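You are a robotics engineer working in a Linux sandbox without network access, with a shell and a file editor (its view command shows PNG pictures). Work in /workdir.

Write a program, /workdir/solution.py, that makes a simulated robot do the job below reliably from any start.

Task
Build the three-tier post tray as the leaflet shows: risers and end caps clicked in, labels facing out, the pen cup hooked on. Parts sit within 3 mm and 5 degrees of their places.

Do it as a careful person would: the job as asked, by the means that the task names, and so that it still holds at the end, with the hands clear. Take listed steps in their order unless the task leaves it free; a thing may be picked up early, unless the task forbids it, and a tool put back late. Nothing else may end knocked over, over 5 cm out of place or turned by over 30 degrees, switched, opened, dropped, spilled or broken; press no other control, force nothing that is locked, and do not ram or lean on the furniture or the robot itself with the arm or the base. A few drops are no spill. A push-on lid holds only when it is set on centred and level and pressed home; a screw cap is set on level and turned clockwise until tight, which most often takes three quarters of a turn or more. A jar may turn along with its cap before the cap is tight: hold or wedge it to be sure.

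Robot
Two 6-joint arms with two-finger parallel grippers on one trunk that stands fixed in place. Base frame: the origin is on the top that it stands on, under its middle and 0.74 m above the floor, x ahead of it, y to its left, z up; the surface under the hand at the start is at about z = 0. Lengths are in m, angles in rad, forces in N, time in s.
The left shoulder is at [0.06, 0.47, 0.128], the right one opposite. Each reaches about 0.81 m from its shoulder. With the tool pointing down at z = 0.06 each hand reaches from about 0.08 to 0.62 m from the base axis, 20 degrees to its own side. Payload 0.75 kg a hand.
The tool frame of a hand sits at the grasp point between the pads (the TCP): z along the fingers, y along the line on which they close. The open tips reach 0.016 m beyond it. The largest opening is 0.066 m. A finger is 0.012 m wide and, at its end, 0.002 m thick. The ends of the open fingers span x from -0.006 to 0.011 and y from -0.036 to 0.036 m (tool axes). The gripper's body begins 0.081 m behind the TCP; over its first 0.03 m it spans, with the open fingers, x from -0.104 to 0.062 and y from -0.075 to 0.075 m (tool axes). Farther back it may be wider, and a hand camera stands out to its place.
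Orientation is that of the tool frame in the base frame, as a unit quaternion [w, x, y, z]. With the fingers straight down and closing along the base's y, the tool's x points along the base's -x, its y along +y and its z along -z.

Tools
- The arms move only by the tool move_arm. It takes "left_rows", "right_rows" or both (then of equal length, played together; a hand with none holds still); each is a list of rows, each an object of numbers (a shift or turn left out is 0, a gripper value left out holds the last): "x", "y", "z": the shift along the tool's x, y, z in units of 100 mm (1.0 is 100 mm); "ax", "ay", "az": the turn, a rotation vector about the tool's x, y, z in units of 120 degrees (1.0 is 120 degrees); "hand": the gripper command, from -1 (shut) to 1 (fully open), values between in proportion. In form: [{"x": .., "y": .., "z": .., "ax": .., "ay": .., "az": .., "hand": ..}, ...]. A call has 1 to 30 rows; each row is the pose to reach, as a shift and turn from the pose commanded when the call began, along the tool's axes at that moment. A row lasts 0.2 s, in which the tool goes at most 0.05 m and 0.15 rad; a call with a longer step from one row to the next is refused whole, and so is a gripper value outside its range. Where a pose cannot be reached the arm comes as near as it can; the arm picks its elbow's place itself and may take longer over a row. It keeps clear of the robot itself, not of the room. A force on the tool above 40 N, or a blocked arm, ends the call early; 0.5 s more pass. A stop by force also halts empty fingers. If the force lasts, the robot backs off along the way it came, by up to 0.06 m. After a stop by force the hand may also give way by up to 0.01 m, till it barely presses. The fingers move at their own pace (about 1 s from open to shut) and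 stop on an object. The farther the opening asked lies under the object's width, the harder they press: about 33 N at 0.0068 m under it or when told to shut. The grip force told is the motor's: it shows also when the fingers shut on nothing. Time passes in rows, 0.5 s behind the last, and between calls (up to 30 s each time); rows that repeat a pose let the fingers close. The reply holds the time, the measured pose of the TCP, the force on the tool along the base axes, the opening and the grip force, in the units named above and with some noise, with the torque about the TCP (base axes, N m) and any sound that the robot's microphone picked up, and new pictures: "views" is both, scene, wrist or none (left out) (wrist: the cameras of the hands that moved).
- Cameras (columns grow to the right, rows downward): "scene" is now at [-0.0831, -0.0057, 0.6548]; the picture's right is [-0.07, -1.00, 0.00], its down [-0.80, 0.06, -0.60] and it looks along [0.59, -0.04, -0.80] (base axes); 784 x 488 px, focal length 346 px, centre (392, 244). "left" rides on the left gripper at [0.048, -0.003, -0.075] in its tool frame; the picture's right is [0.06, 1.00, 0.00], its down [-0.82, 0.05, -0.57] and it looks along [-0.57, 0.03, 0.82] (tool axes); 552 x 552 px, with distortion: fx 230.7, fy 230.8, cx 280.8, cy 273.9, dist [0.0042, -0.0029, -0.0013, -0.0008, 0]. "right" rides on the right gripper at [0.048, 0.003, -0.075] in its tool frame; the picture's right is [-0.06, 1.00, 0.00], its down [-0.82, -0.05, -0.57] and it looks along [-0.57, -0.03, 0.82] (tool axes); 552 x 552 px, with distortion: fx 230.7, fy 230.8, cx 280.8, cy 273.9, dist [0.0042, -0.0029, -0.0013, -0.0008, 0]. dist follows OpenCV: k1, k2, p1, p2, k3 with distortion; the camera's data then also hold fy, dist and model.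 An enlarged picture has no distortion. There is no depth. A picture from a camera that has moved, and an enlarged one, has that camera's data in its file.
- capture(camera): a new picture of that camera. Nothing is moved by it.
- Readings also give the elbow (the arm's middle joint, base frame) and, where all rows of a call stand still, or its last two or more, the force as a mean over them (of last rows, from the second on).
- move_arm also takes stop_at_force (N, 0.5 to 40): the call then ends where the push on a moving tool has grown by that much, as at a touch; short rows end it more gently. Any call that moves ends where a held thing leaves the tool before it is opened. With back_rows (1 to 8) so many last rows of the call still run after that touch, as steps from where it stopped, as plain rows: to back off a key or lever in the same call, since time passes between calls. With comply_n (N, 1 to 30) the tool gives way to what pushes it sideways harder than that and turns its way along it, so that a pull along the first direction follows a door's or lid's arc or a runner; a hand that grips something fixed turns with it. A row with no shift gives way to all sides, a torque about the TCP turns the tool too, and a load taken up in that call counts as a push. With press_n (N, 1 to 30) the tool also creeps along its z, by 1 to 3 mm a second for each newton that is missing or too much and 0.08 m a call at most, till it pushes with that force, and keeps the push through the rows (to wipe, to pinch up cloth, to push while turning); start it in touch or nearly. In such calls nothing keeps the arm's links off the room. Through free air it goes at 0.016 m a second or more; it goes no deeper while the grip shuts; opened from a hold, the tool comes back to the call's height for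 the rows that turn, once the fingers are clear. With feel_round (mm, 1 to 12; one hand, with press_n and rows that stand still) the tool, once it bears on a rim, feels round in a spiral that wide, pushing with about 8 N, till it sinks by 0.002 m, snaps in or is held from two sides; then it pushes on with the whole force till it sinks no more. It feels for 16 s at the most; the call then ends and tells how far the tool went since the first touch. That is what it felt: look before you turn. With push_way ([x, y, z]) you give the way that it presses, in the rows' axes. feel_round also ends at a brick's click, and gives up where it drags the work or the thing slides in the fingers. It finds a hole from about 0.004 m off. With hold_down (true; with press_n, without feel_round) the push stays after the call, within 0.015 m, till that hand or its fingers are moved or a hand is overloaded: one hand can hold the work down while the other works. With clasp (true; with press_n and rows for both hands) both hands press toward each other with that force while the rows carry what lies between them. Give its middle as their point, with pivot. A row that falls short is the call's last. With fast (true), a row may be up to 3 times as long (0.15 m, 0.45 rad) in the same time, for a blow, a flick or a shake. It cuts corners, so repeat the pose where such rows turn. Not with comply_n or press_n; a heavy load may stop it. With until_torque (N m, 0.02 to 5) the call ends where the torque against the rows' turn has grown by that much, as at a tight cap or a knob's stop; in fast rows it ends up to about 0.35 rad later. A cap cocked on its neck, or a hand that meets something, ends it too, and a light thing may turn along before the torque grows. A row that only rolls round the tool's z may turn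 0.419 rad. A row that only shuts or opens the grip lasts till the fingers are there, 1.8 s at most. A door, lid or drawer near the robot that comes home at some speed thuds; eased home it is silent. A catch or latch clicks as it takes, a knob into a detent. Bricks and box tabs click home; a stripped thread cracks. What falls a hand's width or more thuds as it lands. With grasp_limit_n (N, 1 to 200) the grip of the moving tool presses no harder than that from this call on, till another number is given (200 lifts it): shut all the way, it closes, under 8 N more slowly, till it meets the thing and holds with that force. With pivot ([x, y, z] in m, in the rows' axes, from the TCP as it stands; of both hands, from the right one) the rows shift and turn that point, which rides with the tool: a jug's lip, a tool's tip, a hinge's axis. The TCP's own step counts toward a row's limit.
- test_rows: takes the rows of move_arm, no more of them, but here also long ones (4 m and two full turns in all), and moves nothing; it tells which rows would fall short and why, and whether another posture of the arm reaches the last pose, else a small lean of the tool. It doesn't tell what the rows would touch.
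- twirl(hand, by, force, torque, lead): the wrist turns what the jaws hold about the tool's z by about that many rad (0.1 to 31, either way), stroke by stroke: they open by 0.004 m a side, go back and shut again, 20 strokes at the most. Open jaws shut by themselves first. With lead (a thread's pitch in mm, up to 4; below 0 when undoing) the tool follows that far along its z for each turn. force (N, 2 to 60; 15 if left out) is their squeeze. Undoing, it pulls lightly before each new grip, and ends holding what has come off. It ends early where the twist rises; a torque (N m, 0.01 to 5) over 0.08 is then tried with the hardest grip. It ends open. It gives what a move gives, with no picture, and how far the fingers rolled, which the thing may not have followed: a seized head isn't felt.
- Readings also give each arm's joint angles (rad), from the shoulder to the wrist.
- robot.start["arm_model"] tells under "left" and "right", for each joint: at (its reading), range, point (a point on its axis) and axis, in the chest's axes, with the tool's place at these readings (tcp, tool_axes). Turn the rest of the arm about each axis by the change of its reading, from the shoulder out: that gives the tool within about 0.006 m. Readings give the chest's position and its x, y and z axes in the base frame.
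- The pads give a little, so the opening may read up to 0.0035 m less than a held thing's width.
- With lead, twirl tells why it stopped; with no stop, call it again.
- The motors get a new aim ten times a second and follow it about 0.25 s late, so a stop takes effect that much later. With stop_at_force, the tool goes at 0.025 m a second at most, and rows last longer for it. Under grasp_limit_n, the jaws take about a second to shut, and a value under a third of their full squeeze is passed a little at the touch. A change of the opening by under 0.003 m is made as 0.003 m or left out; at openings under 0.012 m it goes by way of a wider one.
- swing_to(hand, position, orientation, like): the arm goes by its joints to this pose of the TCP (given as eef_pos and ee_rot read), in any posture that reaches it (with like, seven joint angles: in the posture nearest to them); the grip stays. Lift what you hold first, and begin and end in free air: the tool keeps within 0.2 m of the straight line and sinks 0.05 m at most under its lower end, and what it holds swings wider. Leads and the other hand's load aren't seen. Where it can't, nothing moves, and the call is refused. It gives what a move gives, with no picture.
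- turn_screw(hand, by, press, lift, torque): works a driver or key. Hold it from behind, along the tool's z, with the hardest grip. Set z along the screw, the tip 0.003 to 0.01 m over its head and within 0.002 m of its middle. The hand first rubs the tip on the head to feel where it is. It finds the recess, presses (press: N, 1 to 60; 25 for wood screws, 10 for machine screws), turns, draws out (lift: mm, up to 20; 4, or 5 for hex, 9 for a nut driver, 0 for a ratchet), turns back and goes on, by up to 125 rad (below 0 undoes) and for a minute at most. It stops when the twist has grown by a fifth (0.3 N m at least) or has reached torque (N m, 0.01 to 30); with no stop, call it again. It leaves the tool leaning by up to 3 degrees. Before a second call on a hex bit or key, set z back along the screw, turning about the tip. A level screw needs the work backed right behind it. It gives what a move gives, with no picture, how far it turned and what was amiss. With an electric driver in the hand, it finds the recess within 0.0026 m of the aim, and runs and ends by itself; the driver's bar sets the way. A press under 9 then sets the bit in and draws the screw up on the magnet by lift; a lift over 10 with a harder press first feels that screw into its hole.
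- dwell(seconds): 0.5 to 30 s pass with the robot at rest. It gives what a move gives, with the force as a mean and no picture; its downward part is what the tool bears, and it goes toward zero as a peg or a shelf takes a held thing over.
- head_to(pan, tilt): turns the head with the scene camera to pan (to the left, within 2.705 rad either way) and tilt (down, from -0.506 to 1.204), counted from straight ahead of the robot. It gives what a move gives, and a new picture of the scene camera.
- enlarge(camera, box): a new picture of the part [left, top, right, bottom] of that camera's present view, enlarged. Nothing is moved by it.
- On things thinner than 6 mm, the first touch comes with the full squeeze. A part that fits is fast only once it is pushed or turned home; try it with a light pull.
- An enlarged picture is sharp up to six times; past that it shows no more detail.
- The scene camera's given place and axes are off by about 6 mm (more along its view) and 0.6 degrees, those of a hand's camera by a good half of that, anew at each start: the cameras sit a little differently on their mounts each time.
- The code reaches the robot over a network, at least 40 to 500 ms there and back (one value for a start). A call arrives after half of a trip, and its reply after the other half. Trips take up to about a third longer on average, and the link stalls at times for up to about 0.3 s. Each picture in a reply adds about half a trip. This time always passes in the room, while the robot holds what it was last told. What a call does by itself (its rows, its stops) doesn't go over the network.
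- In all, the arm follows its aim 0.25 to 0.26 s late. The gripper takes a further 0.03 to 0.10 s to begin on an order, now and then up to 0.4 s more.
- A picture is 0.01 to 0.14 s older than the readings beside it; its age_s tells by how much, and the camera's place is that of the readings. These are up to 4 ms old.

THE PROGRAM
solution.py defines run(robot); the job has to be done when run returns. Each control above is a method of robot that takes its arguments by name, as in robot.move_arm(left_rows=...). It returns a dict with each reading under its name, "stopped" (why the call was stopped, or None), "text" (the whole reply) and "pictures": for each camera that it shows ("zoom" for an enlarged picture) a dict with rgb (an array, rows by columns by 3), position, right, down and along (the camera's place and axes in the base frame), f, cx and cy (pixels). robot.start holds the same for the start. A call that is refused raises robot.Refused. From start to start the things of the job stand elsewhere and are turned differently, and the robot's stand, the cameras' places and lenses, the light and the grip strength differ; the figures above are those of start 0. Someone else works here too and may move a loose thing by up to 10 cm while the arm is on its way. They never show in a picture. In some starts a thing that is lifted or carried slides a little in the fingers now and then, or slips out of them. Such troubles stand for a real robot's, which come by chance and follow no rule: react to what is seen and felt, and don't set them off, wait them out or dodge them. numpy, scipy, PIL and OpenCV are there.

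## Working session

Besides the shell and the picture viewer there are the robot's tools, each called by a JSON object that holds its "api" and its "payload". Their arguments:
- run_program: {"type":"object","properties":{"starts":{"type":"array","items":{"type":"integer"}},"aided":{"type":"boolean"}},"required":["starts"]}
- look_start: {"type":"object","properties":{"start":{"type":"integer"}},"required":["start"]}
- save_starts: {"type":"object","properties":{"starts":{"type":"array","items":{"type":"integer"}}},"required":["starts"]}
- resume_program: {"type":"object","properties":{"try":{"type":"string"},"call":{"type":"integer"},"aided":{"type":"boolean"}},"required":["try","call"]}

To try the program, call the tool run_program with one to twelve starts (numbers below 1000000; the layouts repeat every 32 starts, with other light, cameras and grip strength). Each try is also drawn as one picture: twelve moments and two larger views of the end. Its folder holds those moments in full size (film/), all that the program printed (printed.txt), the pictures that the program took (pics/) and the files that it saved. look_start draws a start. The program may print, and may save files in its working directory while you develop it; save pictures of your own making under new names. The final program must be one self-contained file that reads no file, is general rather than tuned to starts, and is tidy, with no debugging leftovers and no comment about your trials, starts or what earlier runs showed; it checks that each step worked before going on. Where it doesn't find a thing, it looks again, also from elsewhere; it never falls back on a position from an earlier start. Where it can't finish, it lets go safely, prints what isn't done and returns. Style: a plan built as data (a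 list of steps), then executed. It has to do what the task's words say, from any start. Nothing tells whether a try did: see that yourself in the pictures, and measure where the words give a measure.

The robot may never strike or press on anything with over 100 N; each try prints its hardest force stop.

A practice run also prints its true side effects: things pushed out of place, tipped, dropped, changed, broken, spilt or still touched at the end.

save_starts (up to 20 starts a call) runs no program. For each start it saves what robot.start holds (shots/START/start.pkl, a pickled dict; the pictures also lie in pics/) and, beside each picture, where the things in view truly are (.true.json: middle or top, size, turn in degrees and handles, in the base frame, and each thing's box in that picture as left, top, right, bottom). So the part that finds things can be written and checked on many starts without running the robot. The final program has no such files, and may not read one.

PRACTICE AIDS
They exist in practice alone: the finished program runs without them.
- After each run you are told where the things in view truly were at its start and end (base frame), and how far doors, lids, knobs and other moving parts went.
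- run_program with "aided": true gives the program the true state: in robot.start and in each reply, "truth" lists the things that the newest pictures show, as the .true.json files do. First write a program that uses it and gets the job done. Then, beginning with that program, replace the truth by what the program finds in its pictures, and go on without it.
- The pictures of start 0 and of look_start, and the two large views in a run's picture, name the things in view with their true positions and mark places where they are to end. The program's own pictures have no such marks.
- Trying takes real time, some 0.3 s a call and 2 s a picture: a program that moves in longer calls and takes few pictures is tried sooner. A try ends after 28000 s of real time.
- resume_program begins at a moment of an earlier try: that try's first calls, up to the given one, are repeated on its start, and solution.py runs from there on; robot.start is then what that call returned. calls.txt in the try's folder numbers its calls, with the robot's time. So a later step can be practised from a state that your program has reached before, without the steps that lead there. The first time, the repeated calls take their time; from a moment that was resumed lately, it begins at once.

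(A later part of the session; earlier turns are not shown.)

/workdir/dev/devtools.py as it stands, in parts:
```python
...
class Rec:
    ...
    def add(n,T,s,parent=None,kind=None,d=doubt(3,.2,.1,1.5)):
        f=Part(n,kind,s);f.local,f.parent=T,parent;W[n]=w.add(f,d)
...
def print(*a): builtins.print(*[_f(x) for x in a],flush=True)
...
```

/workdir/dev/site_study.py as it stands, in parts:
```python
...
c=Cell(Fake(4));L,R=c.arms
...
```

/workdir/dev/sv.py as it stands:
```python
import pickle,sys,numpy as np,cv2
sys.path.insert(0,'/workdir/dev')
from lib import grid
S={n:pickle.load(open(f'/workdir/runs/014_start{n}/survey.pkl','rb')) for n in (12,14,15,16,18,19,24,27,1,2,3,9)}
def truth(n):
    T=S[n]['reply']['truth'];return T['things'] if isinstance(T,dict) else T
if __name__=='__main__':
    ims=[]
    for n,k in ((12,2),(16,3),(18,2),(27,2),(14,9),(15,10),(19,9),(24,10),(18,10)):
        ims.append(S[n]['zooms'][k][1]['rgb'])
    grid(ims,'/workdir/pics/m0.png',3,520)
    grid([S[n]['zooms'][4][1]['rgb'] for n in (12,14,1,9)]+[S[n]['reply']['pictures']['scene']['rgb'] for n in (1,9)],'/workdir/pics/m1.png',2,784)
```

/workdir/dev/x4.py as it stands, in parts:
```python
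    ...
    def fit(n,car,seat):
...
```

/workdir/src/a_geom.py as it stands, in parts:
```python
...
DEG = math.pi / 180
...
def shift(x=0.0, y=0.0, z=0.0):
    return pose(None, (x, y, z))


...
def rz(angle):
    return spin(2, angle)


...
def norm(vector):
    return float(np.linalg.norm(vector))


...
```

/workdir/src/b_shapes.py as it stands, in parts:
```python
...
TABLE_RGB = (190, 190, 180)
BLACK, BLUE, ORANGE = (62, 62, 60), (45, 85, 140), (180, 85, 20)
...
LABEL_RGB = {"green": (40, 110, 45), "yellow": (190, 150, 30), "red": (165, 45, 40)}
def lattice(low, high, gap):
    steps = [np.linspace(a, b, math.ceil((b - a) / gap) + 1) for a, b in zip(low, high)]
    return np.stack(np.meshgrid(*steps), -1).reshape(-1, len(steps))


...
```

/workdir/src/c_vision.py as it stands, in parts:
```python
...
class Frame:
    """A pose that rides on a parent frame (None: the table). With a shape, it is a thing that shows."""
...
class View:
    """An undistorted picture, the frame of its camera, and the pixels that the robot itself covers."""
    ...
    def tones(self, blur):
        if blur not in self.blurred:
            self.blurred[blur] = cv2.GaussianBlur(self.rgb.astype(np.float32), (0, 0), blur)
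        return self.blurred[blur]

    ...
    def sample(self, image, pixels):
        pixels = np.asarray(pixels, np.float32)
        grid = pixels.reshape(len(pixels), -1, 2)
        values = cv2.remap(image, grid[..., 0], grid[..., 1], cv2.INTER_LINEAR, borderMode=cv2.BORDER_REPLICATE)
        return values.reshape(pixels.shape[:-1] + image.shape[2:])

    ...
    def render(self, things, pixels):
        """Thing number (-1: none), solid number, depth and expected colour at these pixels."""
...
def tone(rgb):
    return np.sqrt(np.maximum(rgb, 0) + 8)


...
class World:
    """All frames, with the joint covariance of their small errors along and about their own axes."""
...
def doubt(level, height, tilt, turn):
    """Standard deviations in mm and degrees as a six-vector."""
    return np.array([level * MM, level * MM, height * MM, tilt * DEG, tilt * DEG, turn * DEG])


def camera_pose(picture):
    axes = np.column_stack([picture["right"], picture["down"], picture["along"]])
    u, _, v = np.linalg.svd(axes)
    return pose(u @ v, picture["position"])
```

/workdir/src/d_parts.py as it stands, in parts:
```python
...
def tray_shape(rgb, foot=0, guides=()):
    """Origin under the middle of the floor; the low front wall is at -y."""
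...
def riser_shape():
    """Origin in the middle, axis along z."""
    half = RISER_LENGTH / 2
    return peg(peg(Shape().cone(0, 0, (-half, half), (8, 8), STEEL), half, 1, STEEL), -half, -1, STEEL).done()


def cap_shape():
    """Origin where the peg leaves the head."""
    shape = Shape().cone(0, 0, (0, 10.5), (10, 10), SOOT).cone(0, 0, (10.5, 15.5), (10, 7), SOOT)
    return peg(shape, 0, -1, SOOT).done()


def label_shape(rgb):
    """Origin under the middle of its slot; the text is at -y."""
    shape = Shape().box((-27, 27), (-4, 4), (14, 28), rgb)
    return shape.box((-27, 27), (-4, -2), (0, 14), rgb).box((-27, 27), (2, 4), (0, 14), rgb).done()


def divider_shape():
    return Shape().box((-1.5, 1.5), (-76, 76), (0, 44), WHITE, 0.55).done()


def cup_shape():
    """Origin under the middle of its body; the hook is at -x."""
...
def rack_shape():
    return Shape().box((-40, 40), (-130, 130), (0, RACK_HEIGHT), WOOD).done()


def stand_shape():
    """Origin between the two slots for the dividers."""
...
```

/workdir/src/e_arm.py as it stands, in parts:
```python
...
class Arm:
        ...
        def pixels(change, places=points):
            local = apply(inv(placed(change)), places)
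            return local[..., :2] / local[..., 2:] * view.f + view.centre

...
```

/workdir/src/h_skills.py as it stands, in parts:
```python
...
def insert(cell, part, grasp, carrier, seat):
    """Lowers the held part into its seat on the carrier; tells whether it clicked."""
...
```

```bash
cd /workdir && cat dev/lib.py dev/x6.py dev/mont.py && ls shots | tr '\n' ' ' && ls shots/4 shots/4/pics && ls runs && python3 dev/sv.py && python3 - <<'E'
import sys; sys.path.insert(0,'dev')
from sv import *
import json
for t in truth(12): print(t)
print(S[12].keys(), S[12]['reply'].keys())
E
```

```text
"""dev helpers: load runs, draw overlays"""
import sys,os,json,glob,pickle
import numpy as np, cv2
from PIL import Image
np.set_printoptions(precision=2,suppress=True,linewidth=200)
def loadpic(f):
    p=json.load(open(f[:-4]+'.json'))
    p={k:(np.array(v) if isinstance(v,list) else v) for k,v in p.items()}
    p['rgb']=np.array(Image.open(f).convert('RGB'));p['file']=f
    return p
def overlay(view,things,wanted=None,out=None,up=2,scale=1,crop=None):
    import __main__ as M
    E=M.Edges(view,things,wanted or things,scale)
    im=cv2.resize(view.rgb,None,fx=up,fy=up,interpolation=cv2.INTER_CUBIC)
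    im=(255*(im/255.)**0.7).astype('u1')
    cov=cv2.resize(view.covered,None,fx=up,fy=up,interpolation=cv2.INTER_NEAREST)>0
    im[cov]=im[cov]//2+np.array([50,0,50],'u1')
    if E.count:
        q=E.match(scale)[4]
        for p,k in zip(E.pixels,q):
            cv2.circle(im,tuple(np.rint(((p+.5)*up-.5)*16).astype(int)),16,(0,255,0) if k>0.4 else (255,0,0),-1,cv2.LINE_AA,4)
    if crop: im=im[crop[1]*up:crop[3]*up,crop[0]*up:crop[2]*up]
    if out: Image.fromarray(im).save(out)
    return im
def grid(ims,out,cols=2,w=None):
    if w: ims=[cv2.resize(i,(w,int(i.shape[0]*w/i.shape[1])),interpolation=cv2.INTER_AREA) for i in ims]
    h=max(i.shape[0] for i in ims);w=max(i.shape[1] for i in ims)
    W=np.zeros((h*((len(ims)+cols-1)//cols),w*min(cols,len(ims)),3),'u1')
    for k,i in enumerate(ims): W[k//cols*h:k//cols*h+i.shape[0],k%cols*w:k%cols*w+i.shape[1]]=i
    Image.fromarray(W).save(out)
def main(robot):
    c=Cell(robot)
    for a in c.arms: c.travel(a,PARKED,WIDEST)
    robot.head_to(pan=0.0,tilt=0.95)
    rep=robot.capture(camera='scene')
    v=c.view(rep['pictures']['scene'],c.eye);c.head.local=camera_pose(rep['pictures']['scene'])
    T=rep['truth'];T=T['things'] if isinstance(T,dict) else T
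    out={'reply':{k:x for k,x in rep.items()},'zooms':[],'start':{k:x for k,x in robot.start.items()},'hands':{}}
    def zoom(p,h,most=6):
        P=np.array(p)+lattice(-np.array(h),np.array(h),1)
        px=np.clip(v.pixels(P)[0],0,v.size);z=np.clip((v.size/(np.ptp(px,axis=0)+16)).min(),1.01,most);s=np.rint(v.size/z)
        k=np.clip(np.rint((px.min(0)+px.max(0)-s)/2),0,v.size-s);box=[int(q) for q in(*k,*(k+s))]
        out['zooms'].append((box,robot.enlarge(camera='scene',box=box)['pictures']['zoom']))
    d=[t for t in T if 'divider' in t['name']][0]['centre']
    zoom([d[0],d[1],.02],[.07,.15,.02]);zoom([d[0],d[1]+.61,.03],[.06,.14,.04]);zoom([d[0],d[1]+.47,.0],[.02,.02,.02]);zoom([.17,.06,0],[.02,.02,.02]);zoom([.6,d[1]+.55,.15],[.03,.25,.17])
    for t in T:
        if 'tray' in t['name']: zoom(t['centre'],[.12,.12,.02])
        if 'label' in t['name'] or 'cup' in t['name']: zoom(t['centre'],[.03,.03,.03])
    for a in c.arms: out['hands'][a.side]=robot.capture(camera=a.side)['pictures'][a.side]
    pickle.dump(out,open('survey.pkl','wb'))
import sys
from PIL import Image, ImageDraw
def mont(fs,out='pics/m0.png',cols=4,w=440):
    ims=[Image.open(f).convert('RGB') for f in fs]
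    h=max(int(i.height*w/i.width) for i in ims)
    W=Image.new('RGB',(w*min(cols,len(ims)),h*((len(ims)+cols-1)//cols)))
    for k,(i,f) in enumerate(zip(ims,fs)):
        i=i.resize((w,int(i.height*w/i.width)),Image.LANCZOS)
        ImageDraw.Draw(i).text((4,4),'/'.join(f.split('/')[-3:]).replace('pics/',''),fill=(255,0,255))
        W.paste(i,((k%cols)*w,(k//cols)*h))
    W.save(out)
if __name__=='__main__':
    mont(sys.argv[4:],sys.argv[1],int(sys.argv[2]),int(sys.argv[3]))
0 1 10 11 12 13 14 15 16 17 18 19 2 20 21 22 23 24 25 26 27 28 29 3 30 31 4 5 6 7 8 9 shots/4:
pics
start.pkl

shots/4/pics:
000_left.json
000_left.png
000_left.true.json
000_right.json
000_right.png
000_right.true.json
000_scene.json
000_scene.png
000_scene.true.json
002_start4
004_start4
005_start36
005_start4
006_start4
007_start4
008_start4
009_start4
010_start4
011_start13
011_start4
011_start7
012_start4
013_start4
014_start1
014_start12
014_start14
014_start15
014_start16
014_start18
014_start19
014_start2
014_start24
014_start27
014_start3
014_start9
{'name': 'black bottom tray', 'centre': [0.287, 0.048, 0.018], 'size': [0.264, 0.16, 0.035], 'yaw': -91.0, 'tilt': 0, 'foot_top_z': [0.0, 0.035]}
{'name': 'blue middle tray', 'centre': [0.37, 0.362, 0.016], 'size': [0.264, 0.16, 0.032], 'yaw': -93.0, 'tilt': 0, 'foot_top_z': [0.0, 0.032]}
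{'name': 'orange top tray', 'centre': [0.457, -0.297, 0.016], 'size': [0.264, 0.16, 0.032], 'yaw': 167.0, 'tilt': 0, 'foot_top_z': [0.0, 0.032]}
{'name': 'green label', 'centre': [0.11, -0.089, 0.014], 'size': [0.054, 0.008, 0.028], 'yaw': -31.0, 'tilt': 0, 'foot_top_z': [0.0, 0.028]}
{'name': 'yellow label', 'centre': [0.087, -0.35, 0.014], 'size': [0.054, 0.008, 0.028], 'yaw': -157.0, 'tilt': 0, 'foot_top_z': [0.0, 0.028]}
{'name': 'red label', 'centre': [0.462, -0.057, 0.014], 'size': [0.054, 0.008, 0.028], 'yaw': -61.0, 'tilt': 0, 'foot_top_z': [0.0, 0.028]}
{'name': 'white divider', 'centre': [0.208, -0.25, 0.027], 'size': [0.003, 0.152, 0.044], 'yaw': 0.0, 'tilt': 0, 'foot_top_z': [0.005, 0.049]}
{'name': 'white divider', 'centre': [0.239, -0.25, 0.027], 'size': [0.003, 0.152, 0.044], 'yaw': 0.0, 'tilt': 0, 'foot_top_z': [0.005, 0.049]}
{'name': 'grey pen cup', 'centre': [0.423, 0.131, 0.035], 'size': [0.052, 0.052, 0.07], 'yaw': -151.0, 'tilt': 0, 'foot_top_z': [0.0, 0.07]}
{'name': 'silver riser', 'centre': [0.233, 0.473, 0.044], 'size': [0.016, 0.016, 0.078], 'yaw': -90.0, 'tilt': 0, 'foot_top_z': [0.005, 0.083]}
{'name': 'silver riser', 'centre': [0.233, 0.428, 0.044], 'size': [0.016, 0.016, 0.078], 'yaw': -90.0, 'tilt': 0, 'foot_top_z': [0.005, 0.083]}
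{'name': 'silver riser', 'centre': [0.233, 0.383, 0.044], 'size': [0.016, 0.016, 0.078], 'yaw': -90.0, 'tilt': 0, 'foot_top_z': [0.005, 0.083]}
{'name': 'silver riser', 'centre': [0.233, 0.338, 0.044], 'size': [0.016, 0.016, 0.078], 'yaw': -90.0, 'tilt': 0, 'foot_top_z': [0.005, 0.083]}
{'name': 'silver riser', 'centre': [0.233, 0.293, 0.044], 'size': [0.016, 0.016, 0.078], 'yaw': -90.0, 'tilt': 0, 'foot_top_z': [0.005, 0.083]}
{'name': 'silver riser', 'centre': [0.233, 0.248, 0.044], 'size': [0.016, 0.016, 0.078], 'yaw': -90.0, 'tilt': 0, 'foot_top_z': [0.005, 0.083]}
{'name': 'silver riser', 'centre': [0.185, 0.473, 0.044], 'size': [0.016, 0.016, 0.078], 'yaw': -90.0, 'tilt': 0, 'foot_top_z': [0.005, 0.083]}
dict_keys(['reply', 'zooms', 'start', 'hands']) dict_keys(['stopped', 'text', 'taken', 'truth', 'pictures'])
```

View /workdir/pics/m1.png

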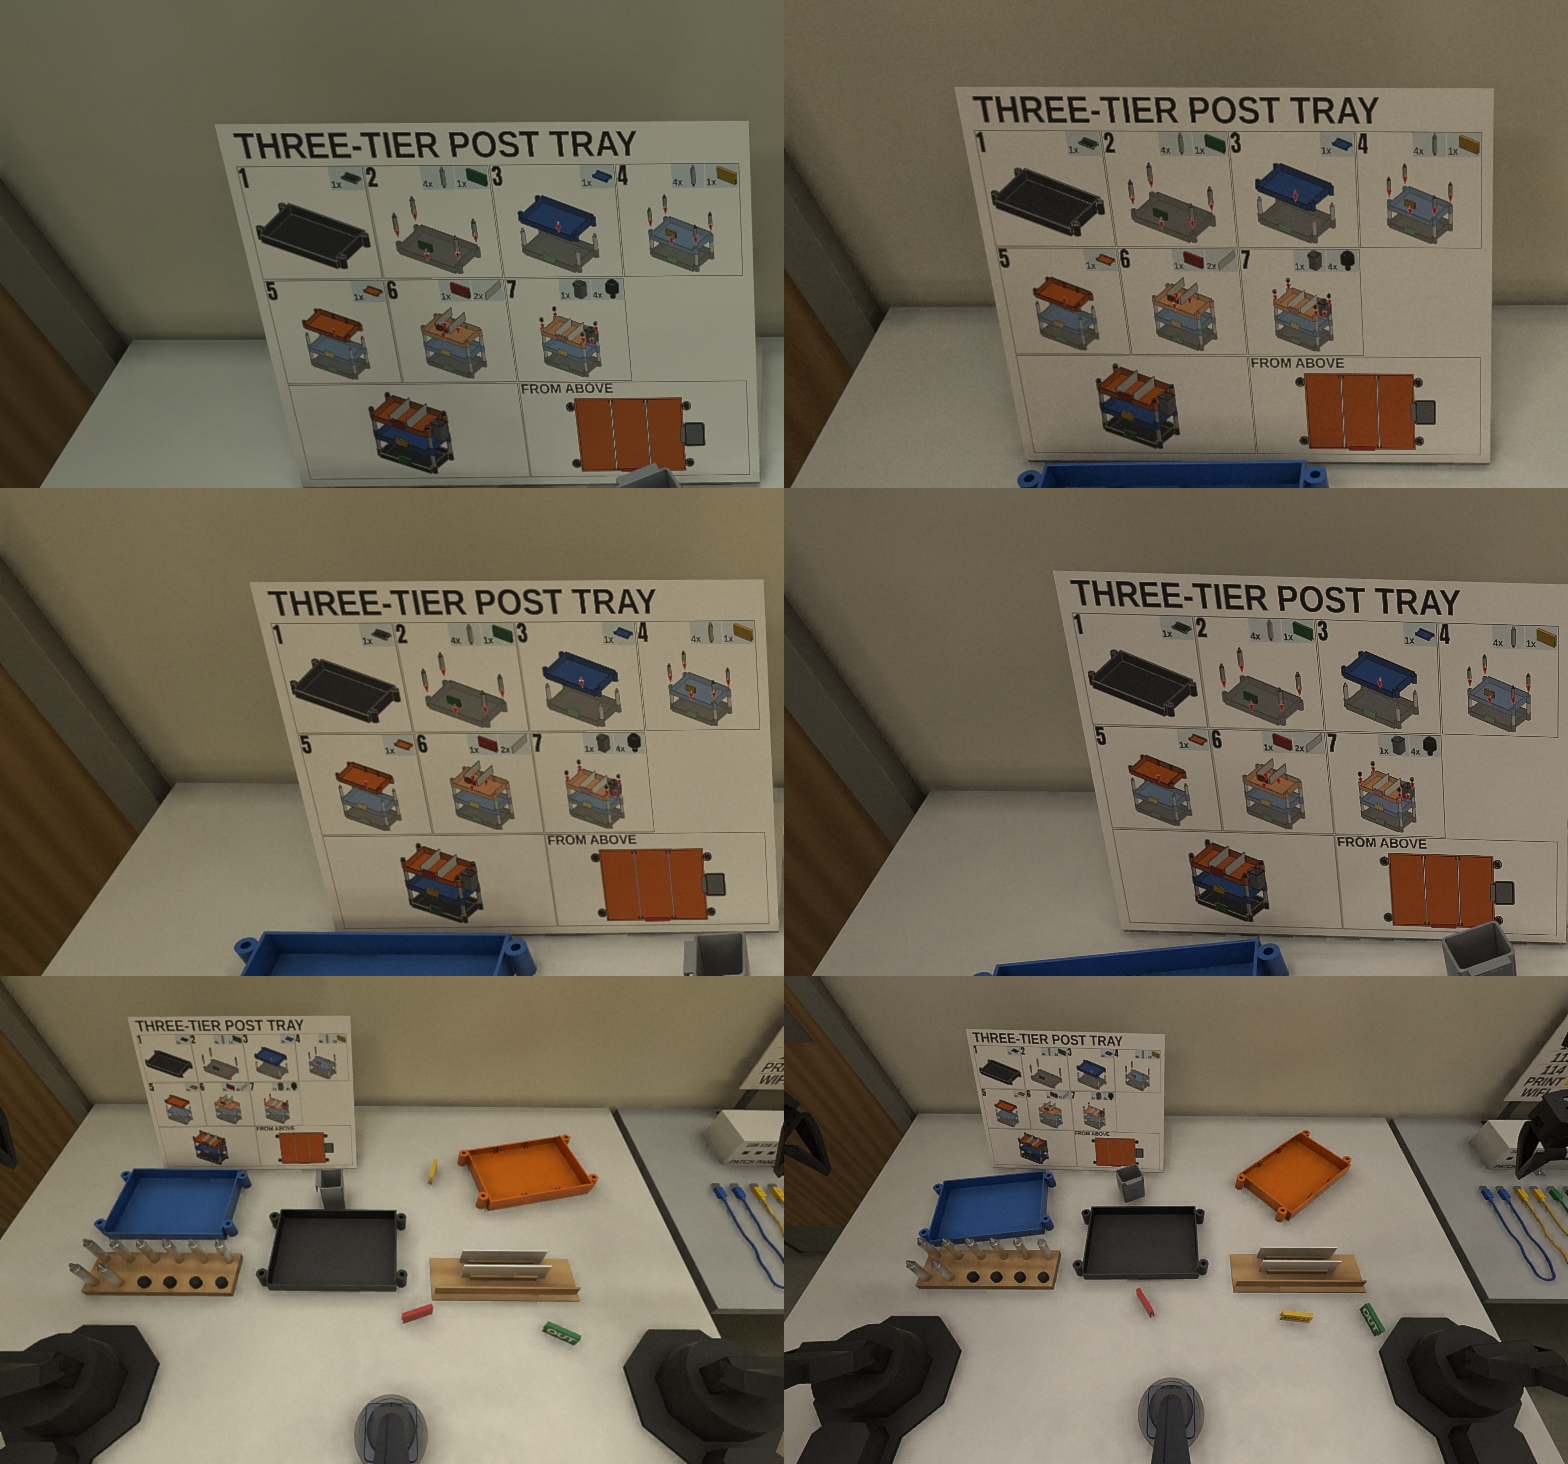

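View /workdir/pics/m0.png

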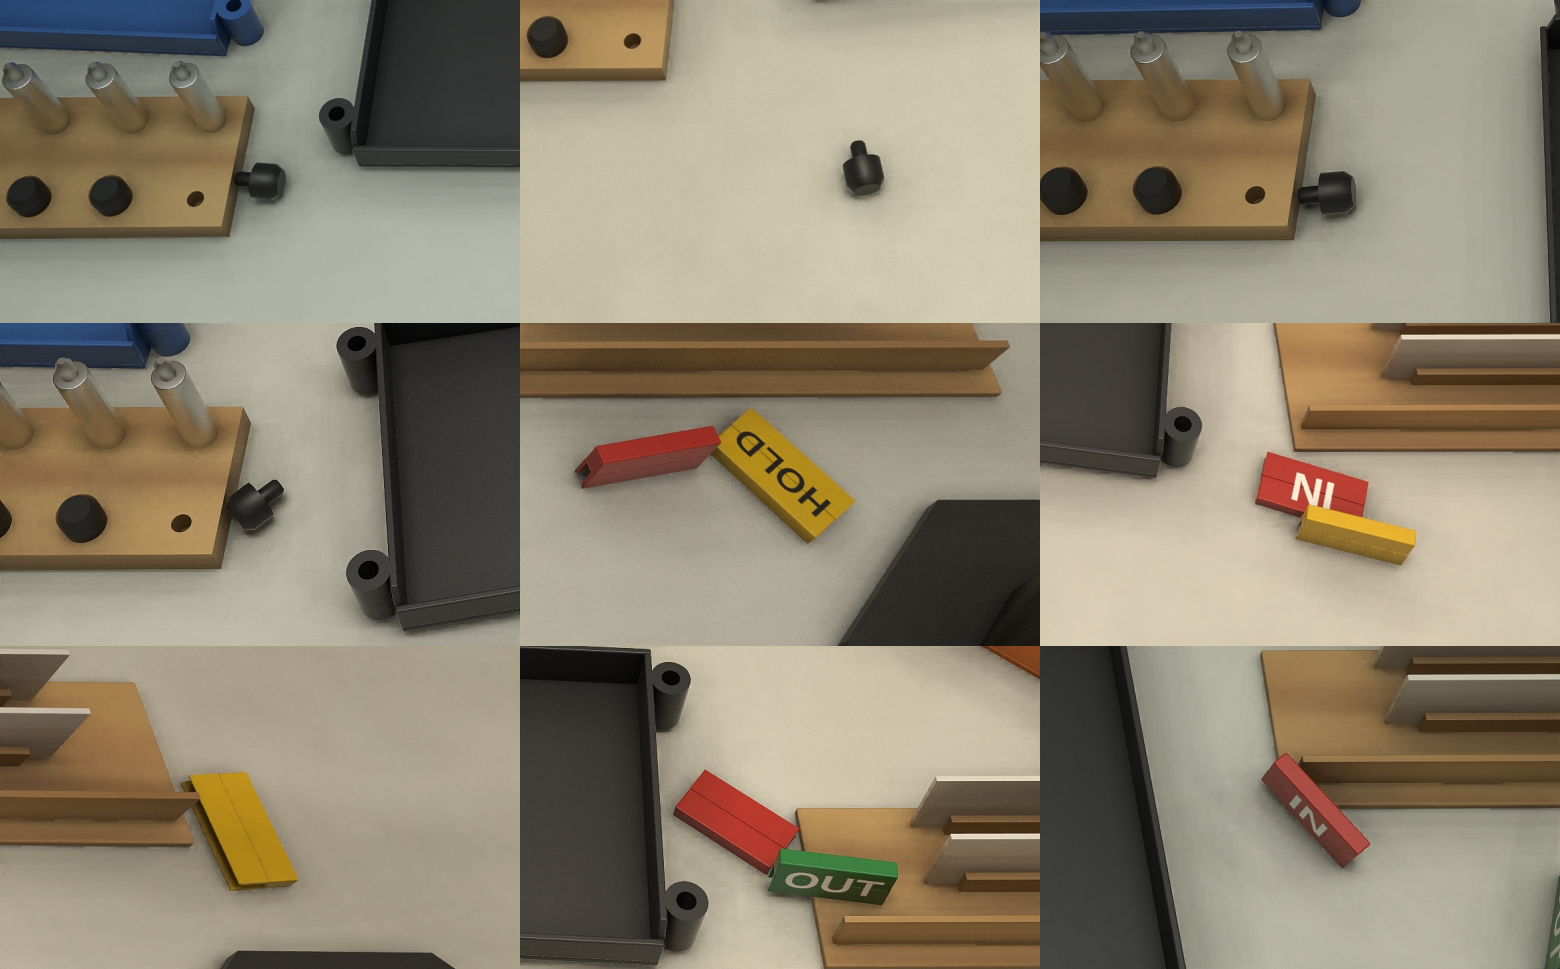

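```bash
cd /workdir && python3 - <<'E'
import json
for n in range(32):
    T={}
    for cam in('scene','left','right'):
        j=json.load(open(f'shots/{n}/pics/000_{cam}.true.json'))
        j=j['things'] if isinstance(j,dict) else j
        for t in j: T[(t['name'],tuple(t.get('centre') or t.get('top') or t.get('middle')))]=t
    s=[]
    for k in('black b','blue m','orange t','green l','yellow l','red l','cup'):
        x=[t for (nm,_),t in T.items() if k in nm]
        if not x: s.append(k[:3]+' ?');continue
        t=x[0];c=t['centre'];s.append('%s(%d,%d,%d|%d%s)'%(k[:3],c[0]*1e3,c[1]*1e3,c[2]*1e3,t['yaw'],' T%d'%t['tilt'] if t['tilt']>3 else ''))
    d=[t for (nm,_),t in T.items() if 'divider' in nm]
    print(n,' '.join(s),'div',[[int(c*1e3) for c in t['centre'][:2]] for t in d][:1])
E
cat dev/site_study.py dev/parts_cal.py | head -60
```

```text
0 bla(293,23,18|178) blu(410,292,16|-82) ora(442,-351,16|-94) gre(172,-171,14|-176) yel(333,-111,14|-146) red(168,-274,14|-170) cup(480,-159,35|25) div [[258, -350]]
1 bla(309,105,18|-90) blu(416,435,16|-90) ora(515,-288,16|103) gre(152,-278,14|-117) yel(509,-87,14|165) red(184,-43,14|110) cup(437,124,35|-85) div [[258, -200]]
2 bla(281,-29,18|-35) blu(409,274,16|-88) ora(567,-374,16|166) gre(136,-314,14|8) yel(334,-229,14|-108) red(381,-217,14|-118) cup(484,-148,35|-4) div [[258, -350]]
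3 bla(290,-50,18|-91) blu(422,267,16|-88) ora(511,-348,16|24) gre(170,-374,14|140) yel(154,-131,14|52) red(182,-510,14|40) cup(471,-87,35|-82) div [[258, -350]]
4 bla(309,106,18|-4) blu(416,369,16|-92) ora(504,-324,16|-78) gre(334,-117,14|-153) yel(160,-115,14|82) red(195,-334,14|69) cup(557,-42,35|84) div [[258, -250]]
5 bla(320,-73,18|-93) blu(411,269,16|-89) ora(481,-427,16|-62) gre(162,-356,14|-16) yel(185,-113,14|-70) red(159,-198,14|-98) cup(509,-128,35|-153) div [[258, -350]]
6 bla(290,57,18|71) blu(424,382,16|-87) ora(510,-297,16|176) gre(149,-161,14|-83) yel(184,-397,14|160) red(387,-137,14|57) cup(465,-140,35|-24) div [[258, -250]]
7 bla(289,61,18|-94) blu(400,394,16|-87) ora(526,-255,16|20) gre(236,-393,14|-14) yel(129,-265,14|15) red(435,-109,14|-174) cup(552,-67,35|146) div [[258, -250]]
8 bla(238,-53,18|-177) blu(405,313,16|-87) ora(496,-333,16|153) gre(187,-512,14|72) yel(501,-143,14|38) red(164,-283,14|74) cup(450,-11,35|-96) div [[258, -350]]
9 bla(320,61,18|-89) blu(410,398,16|-81) ora(519,-292,16|131) gre(156,-368,14|-167) yel(161,-229,14|-97) red(187,50,14|32) cup(460,93,35|26) div [[258, -250]]
10 bla(308,15,18|-93) blu(412,304,16|-92) ora(532,-303,16|-99) gre(183,-295,14|11) yel(167,-91,14|174) red(468,-64,14|-30) cup(466,109,35|6) div [[258, -250]]
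11 bla(296,-46,18|-89) blu(422,247,16|-89) ora(527,-367,16|131) gre(139,-240,14|-62) yel(194,-346,14|111) red(165,-112,14|42) cup(446,-123,35|-164) div [[258, -350]]
12 bla(287,48,18|-91) blu(370,362,16|-93) ora(457,-297,16|167) gre(110,-89,14|-31) yel(87,-350,14|-157) red(462,-57,14|-61) cup(423,131,35|-151) div [[208, -250]]
13 bla(235,91,18|86) blu(362,397,16|-90) ora(440,-268,16|77) gre(181,-381,14|34) yel(89,-297,14|155) red(81,-188,14|75) cup(478,-54,35|112) div [[208, -200]]
14 bla(285,-42,18|-90) blu(416,256,16|-89) ora(488,-382,16|73) gre(165,-186,14|-101) yel(176,-366,4|36 T90) red(180,-306,14|100) cup(495,-159,35|158) div [[258, -350]]
15 bla(293,6,18|-98) blu(399,316,16|-88) ora(558,-174,16|-166) gre(182,-351,14|149) yel(162,-191,14|75) red(189,-175,4|71 T90) cup(453,26,35|-83) div [[258, -300]]
16 bla(358,-53,18|-84) blu(407,302,16|-92) ora(414,-350,16|-91) gre(292,-470,19|116) yel(197,-435,14|-94) red(177,-223,14|140) cup(498,-111,35|95) div [[258, -350]]
17 bla(289,-42,18|-95) blu(405,297,16|-87) ora(569,-395,16|-172) gre(175,-224,14|-57) yel(152,-42,14|-176) red(450,-166,14|-47) cup(479,-82,35|-56) div [[258, -350]]
18 bla(217,-22,18|-176) blu(416,297,16|-89) ora(545,-321,16|90) gre(154,-285,14|158) yel(524,-141,14|-176) red(206,-179,18|-142 T10) cup(452,52,35|-123) div [[258, -300]]
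19 bla(279,61,18|-6) blu(406,337,16|-84) ora(514,-247,16|16) gre(196,-131,14|-96) yel(221,-453,4|4 T90) red(194,-277,14|71) cup(494,-87,35|165) div [[258, -300]]
20 bla(290,61,18|-77) blu(406,383,16|-86) ora(520,-257,16|-142) gre(190,-355,14|118) yel(218,-430,14|-179) red(270,-409,14|94) cup(508,-11,35|-7) div [[258, -250]]
21 bla(286,61,18|-79) blu(401,393,16|-89) ora(537,-268,16|-52) gre(286,-371,19|125) yel(154,10,14|71) red(164,-256,14|-109) cup(463,148,35|-165) div [[258, -250]]
22 bla(342,-3,18|180) blu(422,289,16|-89) ora(522,-363,16|-43) gre(264,-221,19|-35) yel(178,-390,14|118) red(314,-160,14|-149) cup(424,-164,35|27) div [[258, -350]]
23 bla(238,-75,18|-163) blu(411,283,16|-83) ora(587,-286,16|77) gre(201,-413,14|85) yel(318,-416,14|107) red(172,-299,14|141) cup(437,-3,35|17) div [[258, -350]]
24 bla(302,-34,18|-93) blu(416,264,16|-93) ora(476,-424,16|140) gre(253,-226,19|-98) yel(172,-81,14|94) red(292,-189,4|-129 T90) cup(460,-108,35|159) div [[258, -350]]
25 bla(368,-29,18|95) blu(414,260,16|-89) ora(483,-397,16|115) gre(193,-359,14|-64) yel(143,-130,14|128) red(254,-468,19|-144) cup(552,-181,35|-59) div [[258, -350]]
26 bla(265,43,18|-106) blu(422,355,16|-91) ora(502,-279,16|-2) gre(174,-144,14|-13) yel(179,-199,14|82) red(145,-326,14|150) cup(539,-8,35|141) div [[258, -250]]
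27 bla(284,42,18|-80) blu(414,401,16|-91) ora(536,-224,16|10) gre(310,-156,14|-92) yel(227,-392,14|9) red(174,-326,14|-13) cup(456,-7,35|80) div [[258, -250]]
28 bla(337,47,18|-81) blu(419,372,16|-89) ora(495,-304,16|-80) gre(180,-362,14|151) yel(153,-144,14|59) red(174,-74,14|-116) cup(499,-77,35|86) div [[258, -250]]
29 bla(290,-26,18|-94) blu(422,299,16|-89) ora(497,-322,16|-152) gre(235,-526,14|92) yel(150,-44,14|-165) red(185,-241,14|12) cup(435,-34,35|-101) div [[258, -350]]
30 bla(331,-74,18|-93) blu(404,249,16|-89) ora(537,-430,16|45) gre(138,-337,14|106) yel(197,-73,14|60) red(184,-256,14|111) cup(483,-53,35|-7) div [[258, -350]]
31 bla(312,-81,18|-94) blu(421,212,16|-87) ora(515,-407,16|177) gre(332,-293,14|109) yel(172,-324,14|-125) red(480,-239,14|-97) cup(484,-150,35|-106) div [[258, -350]]
import sys,runpy,pickle
sys.argv=['x'];M=runpy.run_path('/workdir/dev/fake.py');globals().update(M)
c=Cell(Fake(4));L,R=c.arms
def best(arm,kind,seat,holds=None):
    b=99
    for point,turn,width,worse in (holds or kind.holds):
        o=[(worse,seat@t@place(*point,turn+f)@ry(math.pi-tl),0) for t in kind.turns[:24] for f in (0,180)[:1+(len(kind.turns)<3)] for tl in TILTS[7::2]]
        p=postures(arm,o,kind.tilt,kind.entry*MM+.015)
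        if p: b=min(b,p[0][0])
    return b
for x in (210,240,270):
  for yaw in (-90,-45,-20,0,20):
    for y in (-20,20,60):
        S=place(x,y,3,yaw)
        r=[max(best(L,CAP,S@place(bx,by,208)) for bx,by in BOSSES),best(L,TRAY,S@place(z=88)),best(R,TRAY,S@place(z=176)),
           best(R,LABEL,S@place(0,-78.5,185),LABEL.holds[:1]),max(best(R,DIVIDER,S@place(g,0,179)) for g in GUIDES),best(R,CUP,S@place(136,0,141))]
        print(x,yaw,y,np.array(r),round(sum(r),1))
D=dict(z0=0,hx=111,hy=80,wall=3,floor=3,wh=30,fh=18,br=11,bx=121,by=62,bh=32,hr=4.2,foot=3,
       gx=36.7,gg=2.2,gt=2,gd=7,gh=30,ghf=18,
       rr=8,rl=58,pr=3.7,pl=7,pt=3,ptr=1.5,
       rkx=129,rky=38,rkh=15,rko=0,row=24,pitch=45,
       cr=9,ch=12,cc=4,ctr=6.5,
       lx=27,ly=4,lh=28,ls=2.2,lsh=13,
       cx=22,cy=26,cz=70,cw=2.5,ccr=3,hkx=18,hky=30,hkt=2,hkd=18,hkz=69.5,hkw=2,
       dl=76,dt=1.5,dh=44,dp=15.5,dz=5,
       bx0=-58,bx1=28,bhy=130,bz=3,rlx=-45,rlt=1.5,rlh=26,rly=127,sy=60,sg=2,st=3,sh=17)
def tray_shape(rgb,guides=False,foot=False,D=D):
    d={k:v*MM for k,v in D.items()};g=type('o',(),d)
    s=Shape()
    s.box((-g.hx,g.hx),(-g.hy,g.hy),(g.z0,g.floor),np.array(rgb)*0.9,0.67)
    s.box((-g.hx,g.hx),(-g.hy,-g.hy+g.wall),(g.floor,g.fh),rgb)
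    s.box((-g.hx,g.hx),(g.hy,g.hy-g.wall),(g.floor,g.wh),rgb)
    for a in (-1,1):
        s.box((a*g.hx,a*(g.hx-g.wall)),(-g.hy+g.wall,g.hy-g.wall),(g.floor,g.wh),rgb)
        for b in (-1,1):
            s.cone(a*g.bx,b*g.by,(-g.foot*foot,g.bh),(g.br,g.br),rgb)
            s.cone(a*g.bx,b*g.by,(g.bh,g.bh+2e-5),(g.hr,g.hr),HOLE)
            if guides:
                for c in (-1,1):
                    s.box((a*g.gx+c*g.gg,a*g.gx+c*(g.gg+g.gt)),(b*(g.hy-g.wall),b*(g.hy-g.wall-g.gd)),(g.floor,g.gh if b>0 else g.ghf),rgb)
    return s.done()
def riser_shape(D=D):
    d={k:v*MM for k,v in D.items()};g=type('o',(),d)
    s=Shape()
    s.cone(0,0,(0,g.rl),(g.rr,g.rr),STEEL)
    s.cone(0,0,(g.rl,g.rl+g.pl),(g.pr,g.pr),STEEL)
    s.cone(0,0,(g.rl+g.pl,g.rl+g.pl+g.pt),(g.pr,g.ptr),STEEL)
    return s.done()
def cap_shape(D=D):
    d={k:v*MM for k,v in D.items()};g=type('o',(),d)
    s=Shape()
    s.cone(0,0,(0,g.ch),(g.cr,g.cr),(40,40,38))
    s.cone(0,0,(g.ch,g.ch+g.cc),(g.cr,g.ctr),(40,40,38))
    return s.done()
def rack_shape(D=D):
    d={k:v*MM for k,v in D.items()};g=type('o',(),d)
    return Shape().box((-g.rky+g.rko,g.rky+g.rko),(-g.rkx,g.rkx),(0,g.rkh),WOOD).done()
def label_shape(rgb,D=D):
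    d={k:v*MM for k,v in D.items()};g=type('o',(),d)
    s=Shape().box((-g.lx,g.lx),(-g.ly,g.ly),(g.lsh,g.lh),rgb)
```

```bash
cd /workdir && cp -r src /tmp/src_old && cat > dev/t10.py <<'E'
import sys,runpy
sys.path.insert(0,'/workdir/dev')
from sv import *
M=runpy.run_path('/workdir/dev/fake.py');globals().update({k:v for k,v in M.items() if not k.startswith('__')})
np.set_printoptions(precision=2,suppress=True,linewidth=200)
cols={}
for n in S:
    w=World();head=w.add(Frame('h',camera_pose(S[n]['reply']['pictures']['scene'])),np.zeros(6));eye=w.add(Frame('e',np.eye(4),head),doubt(7,7,.7,.7))
    v=View(S[n]['reply']['pictures']['scene'],eye)
    P=lattice((.1,-.5,0),(.6,.5,0),.01);px=v.pixels(P)[0];c=v.sample(v.tones(1),px)
    sat=np.ptp(c,axis=1)/c.max(1);ok=c.sum(1)>np.median(c.sum(1))*.8
    tab=np.median(c[ok],0);gain=np.array(TABLE_RGB)/tab
    print(n,tab,np.percentile((c[ok]*gain).mean(1),[2,10,50,90,98]))
    for t in truth(n):
        nm=t['name'];sh=None
        if 'tray' in nm: sh=tray_shape(dict(bla=BLACK,blu=BLUE,ora=ORANGE)[nm[:3]])
        elif 'label' in nm and t['tilt']<3: sh=label_shape(LABEL_RGB[nm.split()[0]])
        elif 'cup' in nm: sh=cup_shape()
        elif 'riser' in nm: sh=riser_shape()
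        elif 'cap' in nm and t['centre'][2]>.015: sh=cap_shape()
        elif 'divider' in nm: sh=divider_shape()
        if sh:
            T=shift(*t['centre'])@rz(t['yaw']*DEG)@shift(*-sh.middle);w.add(Frame(nm,T,None,sh),doubt(1,.3,.1,1))
    d=[t for t in truth(n) if 'divider' in t['name']];m=np.mean([t['centre'] for t in d],0)
    w.add(Frame('stand',shift(m[0],m[1],0),None,stand_shape()),doubt(1,.3,.1,1));w.add(Frame('rack',shift(m[0]-.0145,m[1]+.6105,0),None,rack_shape()),doubt(1,.3,.1,1))
    w.fit([v],w.things,3)
    for b,z in S[n]['zooms']:
        zv=View(z,eye);px=lattice((3,3),zv.size-4,6)
        th=w.things
        which=np.array([zv.render(th,px+o)[0] for o in((0,0),(5,5),(-5,5),(5,-5),(-5,-5))])
        c=zv.sample(zv.tones(1),px)*gain
        for k,t in enumerate(th):
            m=(which==k).all(0)
            if m.any(): cols.setdefault(t.name,{}).setdefault(n,[]).append(c[m])
for nm,d in cols.items():
    A=[np.vstack(x) for x in d.values()]
    med=np.array([np.median(a,0) for a in A]);al=np.vstack([a[np.random.randint(len(a),size=2000)] for a in A])
    m=np.median(al,0);light=(al@m)/(m@m)
    t=tone(al);T=tone(m);res=np.linalg.norm(t-((t@T)/(T@T))[:,None]*T,axis=1)
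    print(nm,m,'light',np.percentile(light,[2,10,50,90,98]),'res',np.percentile(res,[50,80,95]))
E
python3 dev/t10.py
```

```text
12 [149.8 153.0 138.8] [125.9 145.4 186.6 222.7 232.0]
14 [151.0 144.1 126.5] [126.0 145.0 186.3 222.4 230.8]
15 [187.0 174.7 150.9] [129.2 144.2 186.6 211.9 218.8]
16 [174.1 165.8 142.8] [127.8 148.1 186.3 219.8 224.3]
18 [171.3 168.6 150.0] [128.5 146.0 186.6 210.0 218.6]
19 [170.5 160.0 139.7] [125.1 144.0 186.6 210.4 215.7]
24 [186.1 175.9 151.2] [126.9 145.9 186.7 212.2 218.5]
27 [181.2 176.5 157.7] [128.8 145.0 186.8 199.4 203.0]
1 [169.9 162.0 140.5] [132.3 149.9 186.6 210.8 218.3]
2 [196.6 184.7 161.9] [135.6 154.4 186.6 214.9 218.4]
3 [173.4 169.1 148.1] [129.8 146.4 186.5 217.3 224.1]
9 [155.3 146.7 132.5] [132.1 150.5 186.6 209.5 214.2]
black bottom tray [60.9 61.3 60.8] light [0.2 0.4 1.0 1.2 1.3] res [0.1 0.1 0.1]
orange top tray [175.1 88.1 24.1] light [0.5 0.6 1.0 1.2 1.2] res [0.4 1.5 2.2]
green label [62.6 120.2 71.2] light [0.5 0.7 1.0 1.4 1.9] res [0.5 1.4 2.7]
yellow label [155.2 128.3 46.6] light [0.4 0.7 1.0 1.5 1.6] res [0.8 1.6 2.5]
white divider [102.1 93.1 79.5] light [0.7 0.8 1.0 1.3 1.9] res [0.1 0.2 0.5]
stand [133.9 107.4 74.7] light [0.5 0.7 1.0 1.3 1.5] res [0.1 0.3 0.7]
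blue middle tray [47.1 77.6 130.6] light [0.4 0.6 1.0 1.2 1.2] res [0.2 0.8 1.3]
silver riser [121.8 104.8 81.6] light [0.7 0.8 1.0 1.3 1.5] res [0.7 1.2 1.5]
rack [148.4 119.5 81.9] light [0.3 0.5 1.0 1.2 1.3] res [0.1 0.2 1.2]
grey pen cup [77.6 78.6 76.1] light [0.5 0.6 1.0 1.4 1.7] res [0.1 0.1 0.1]
red label [146.6 63.2 55.9] light [0.5 0.7 1.1 1.3 1.5] res [0.7 1.2 1.8]
```

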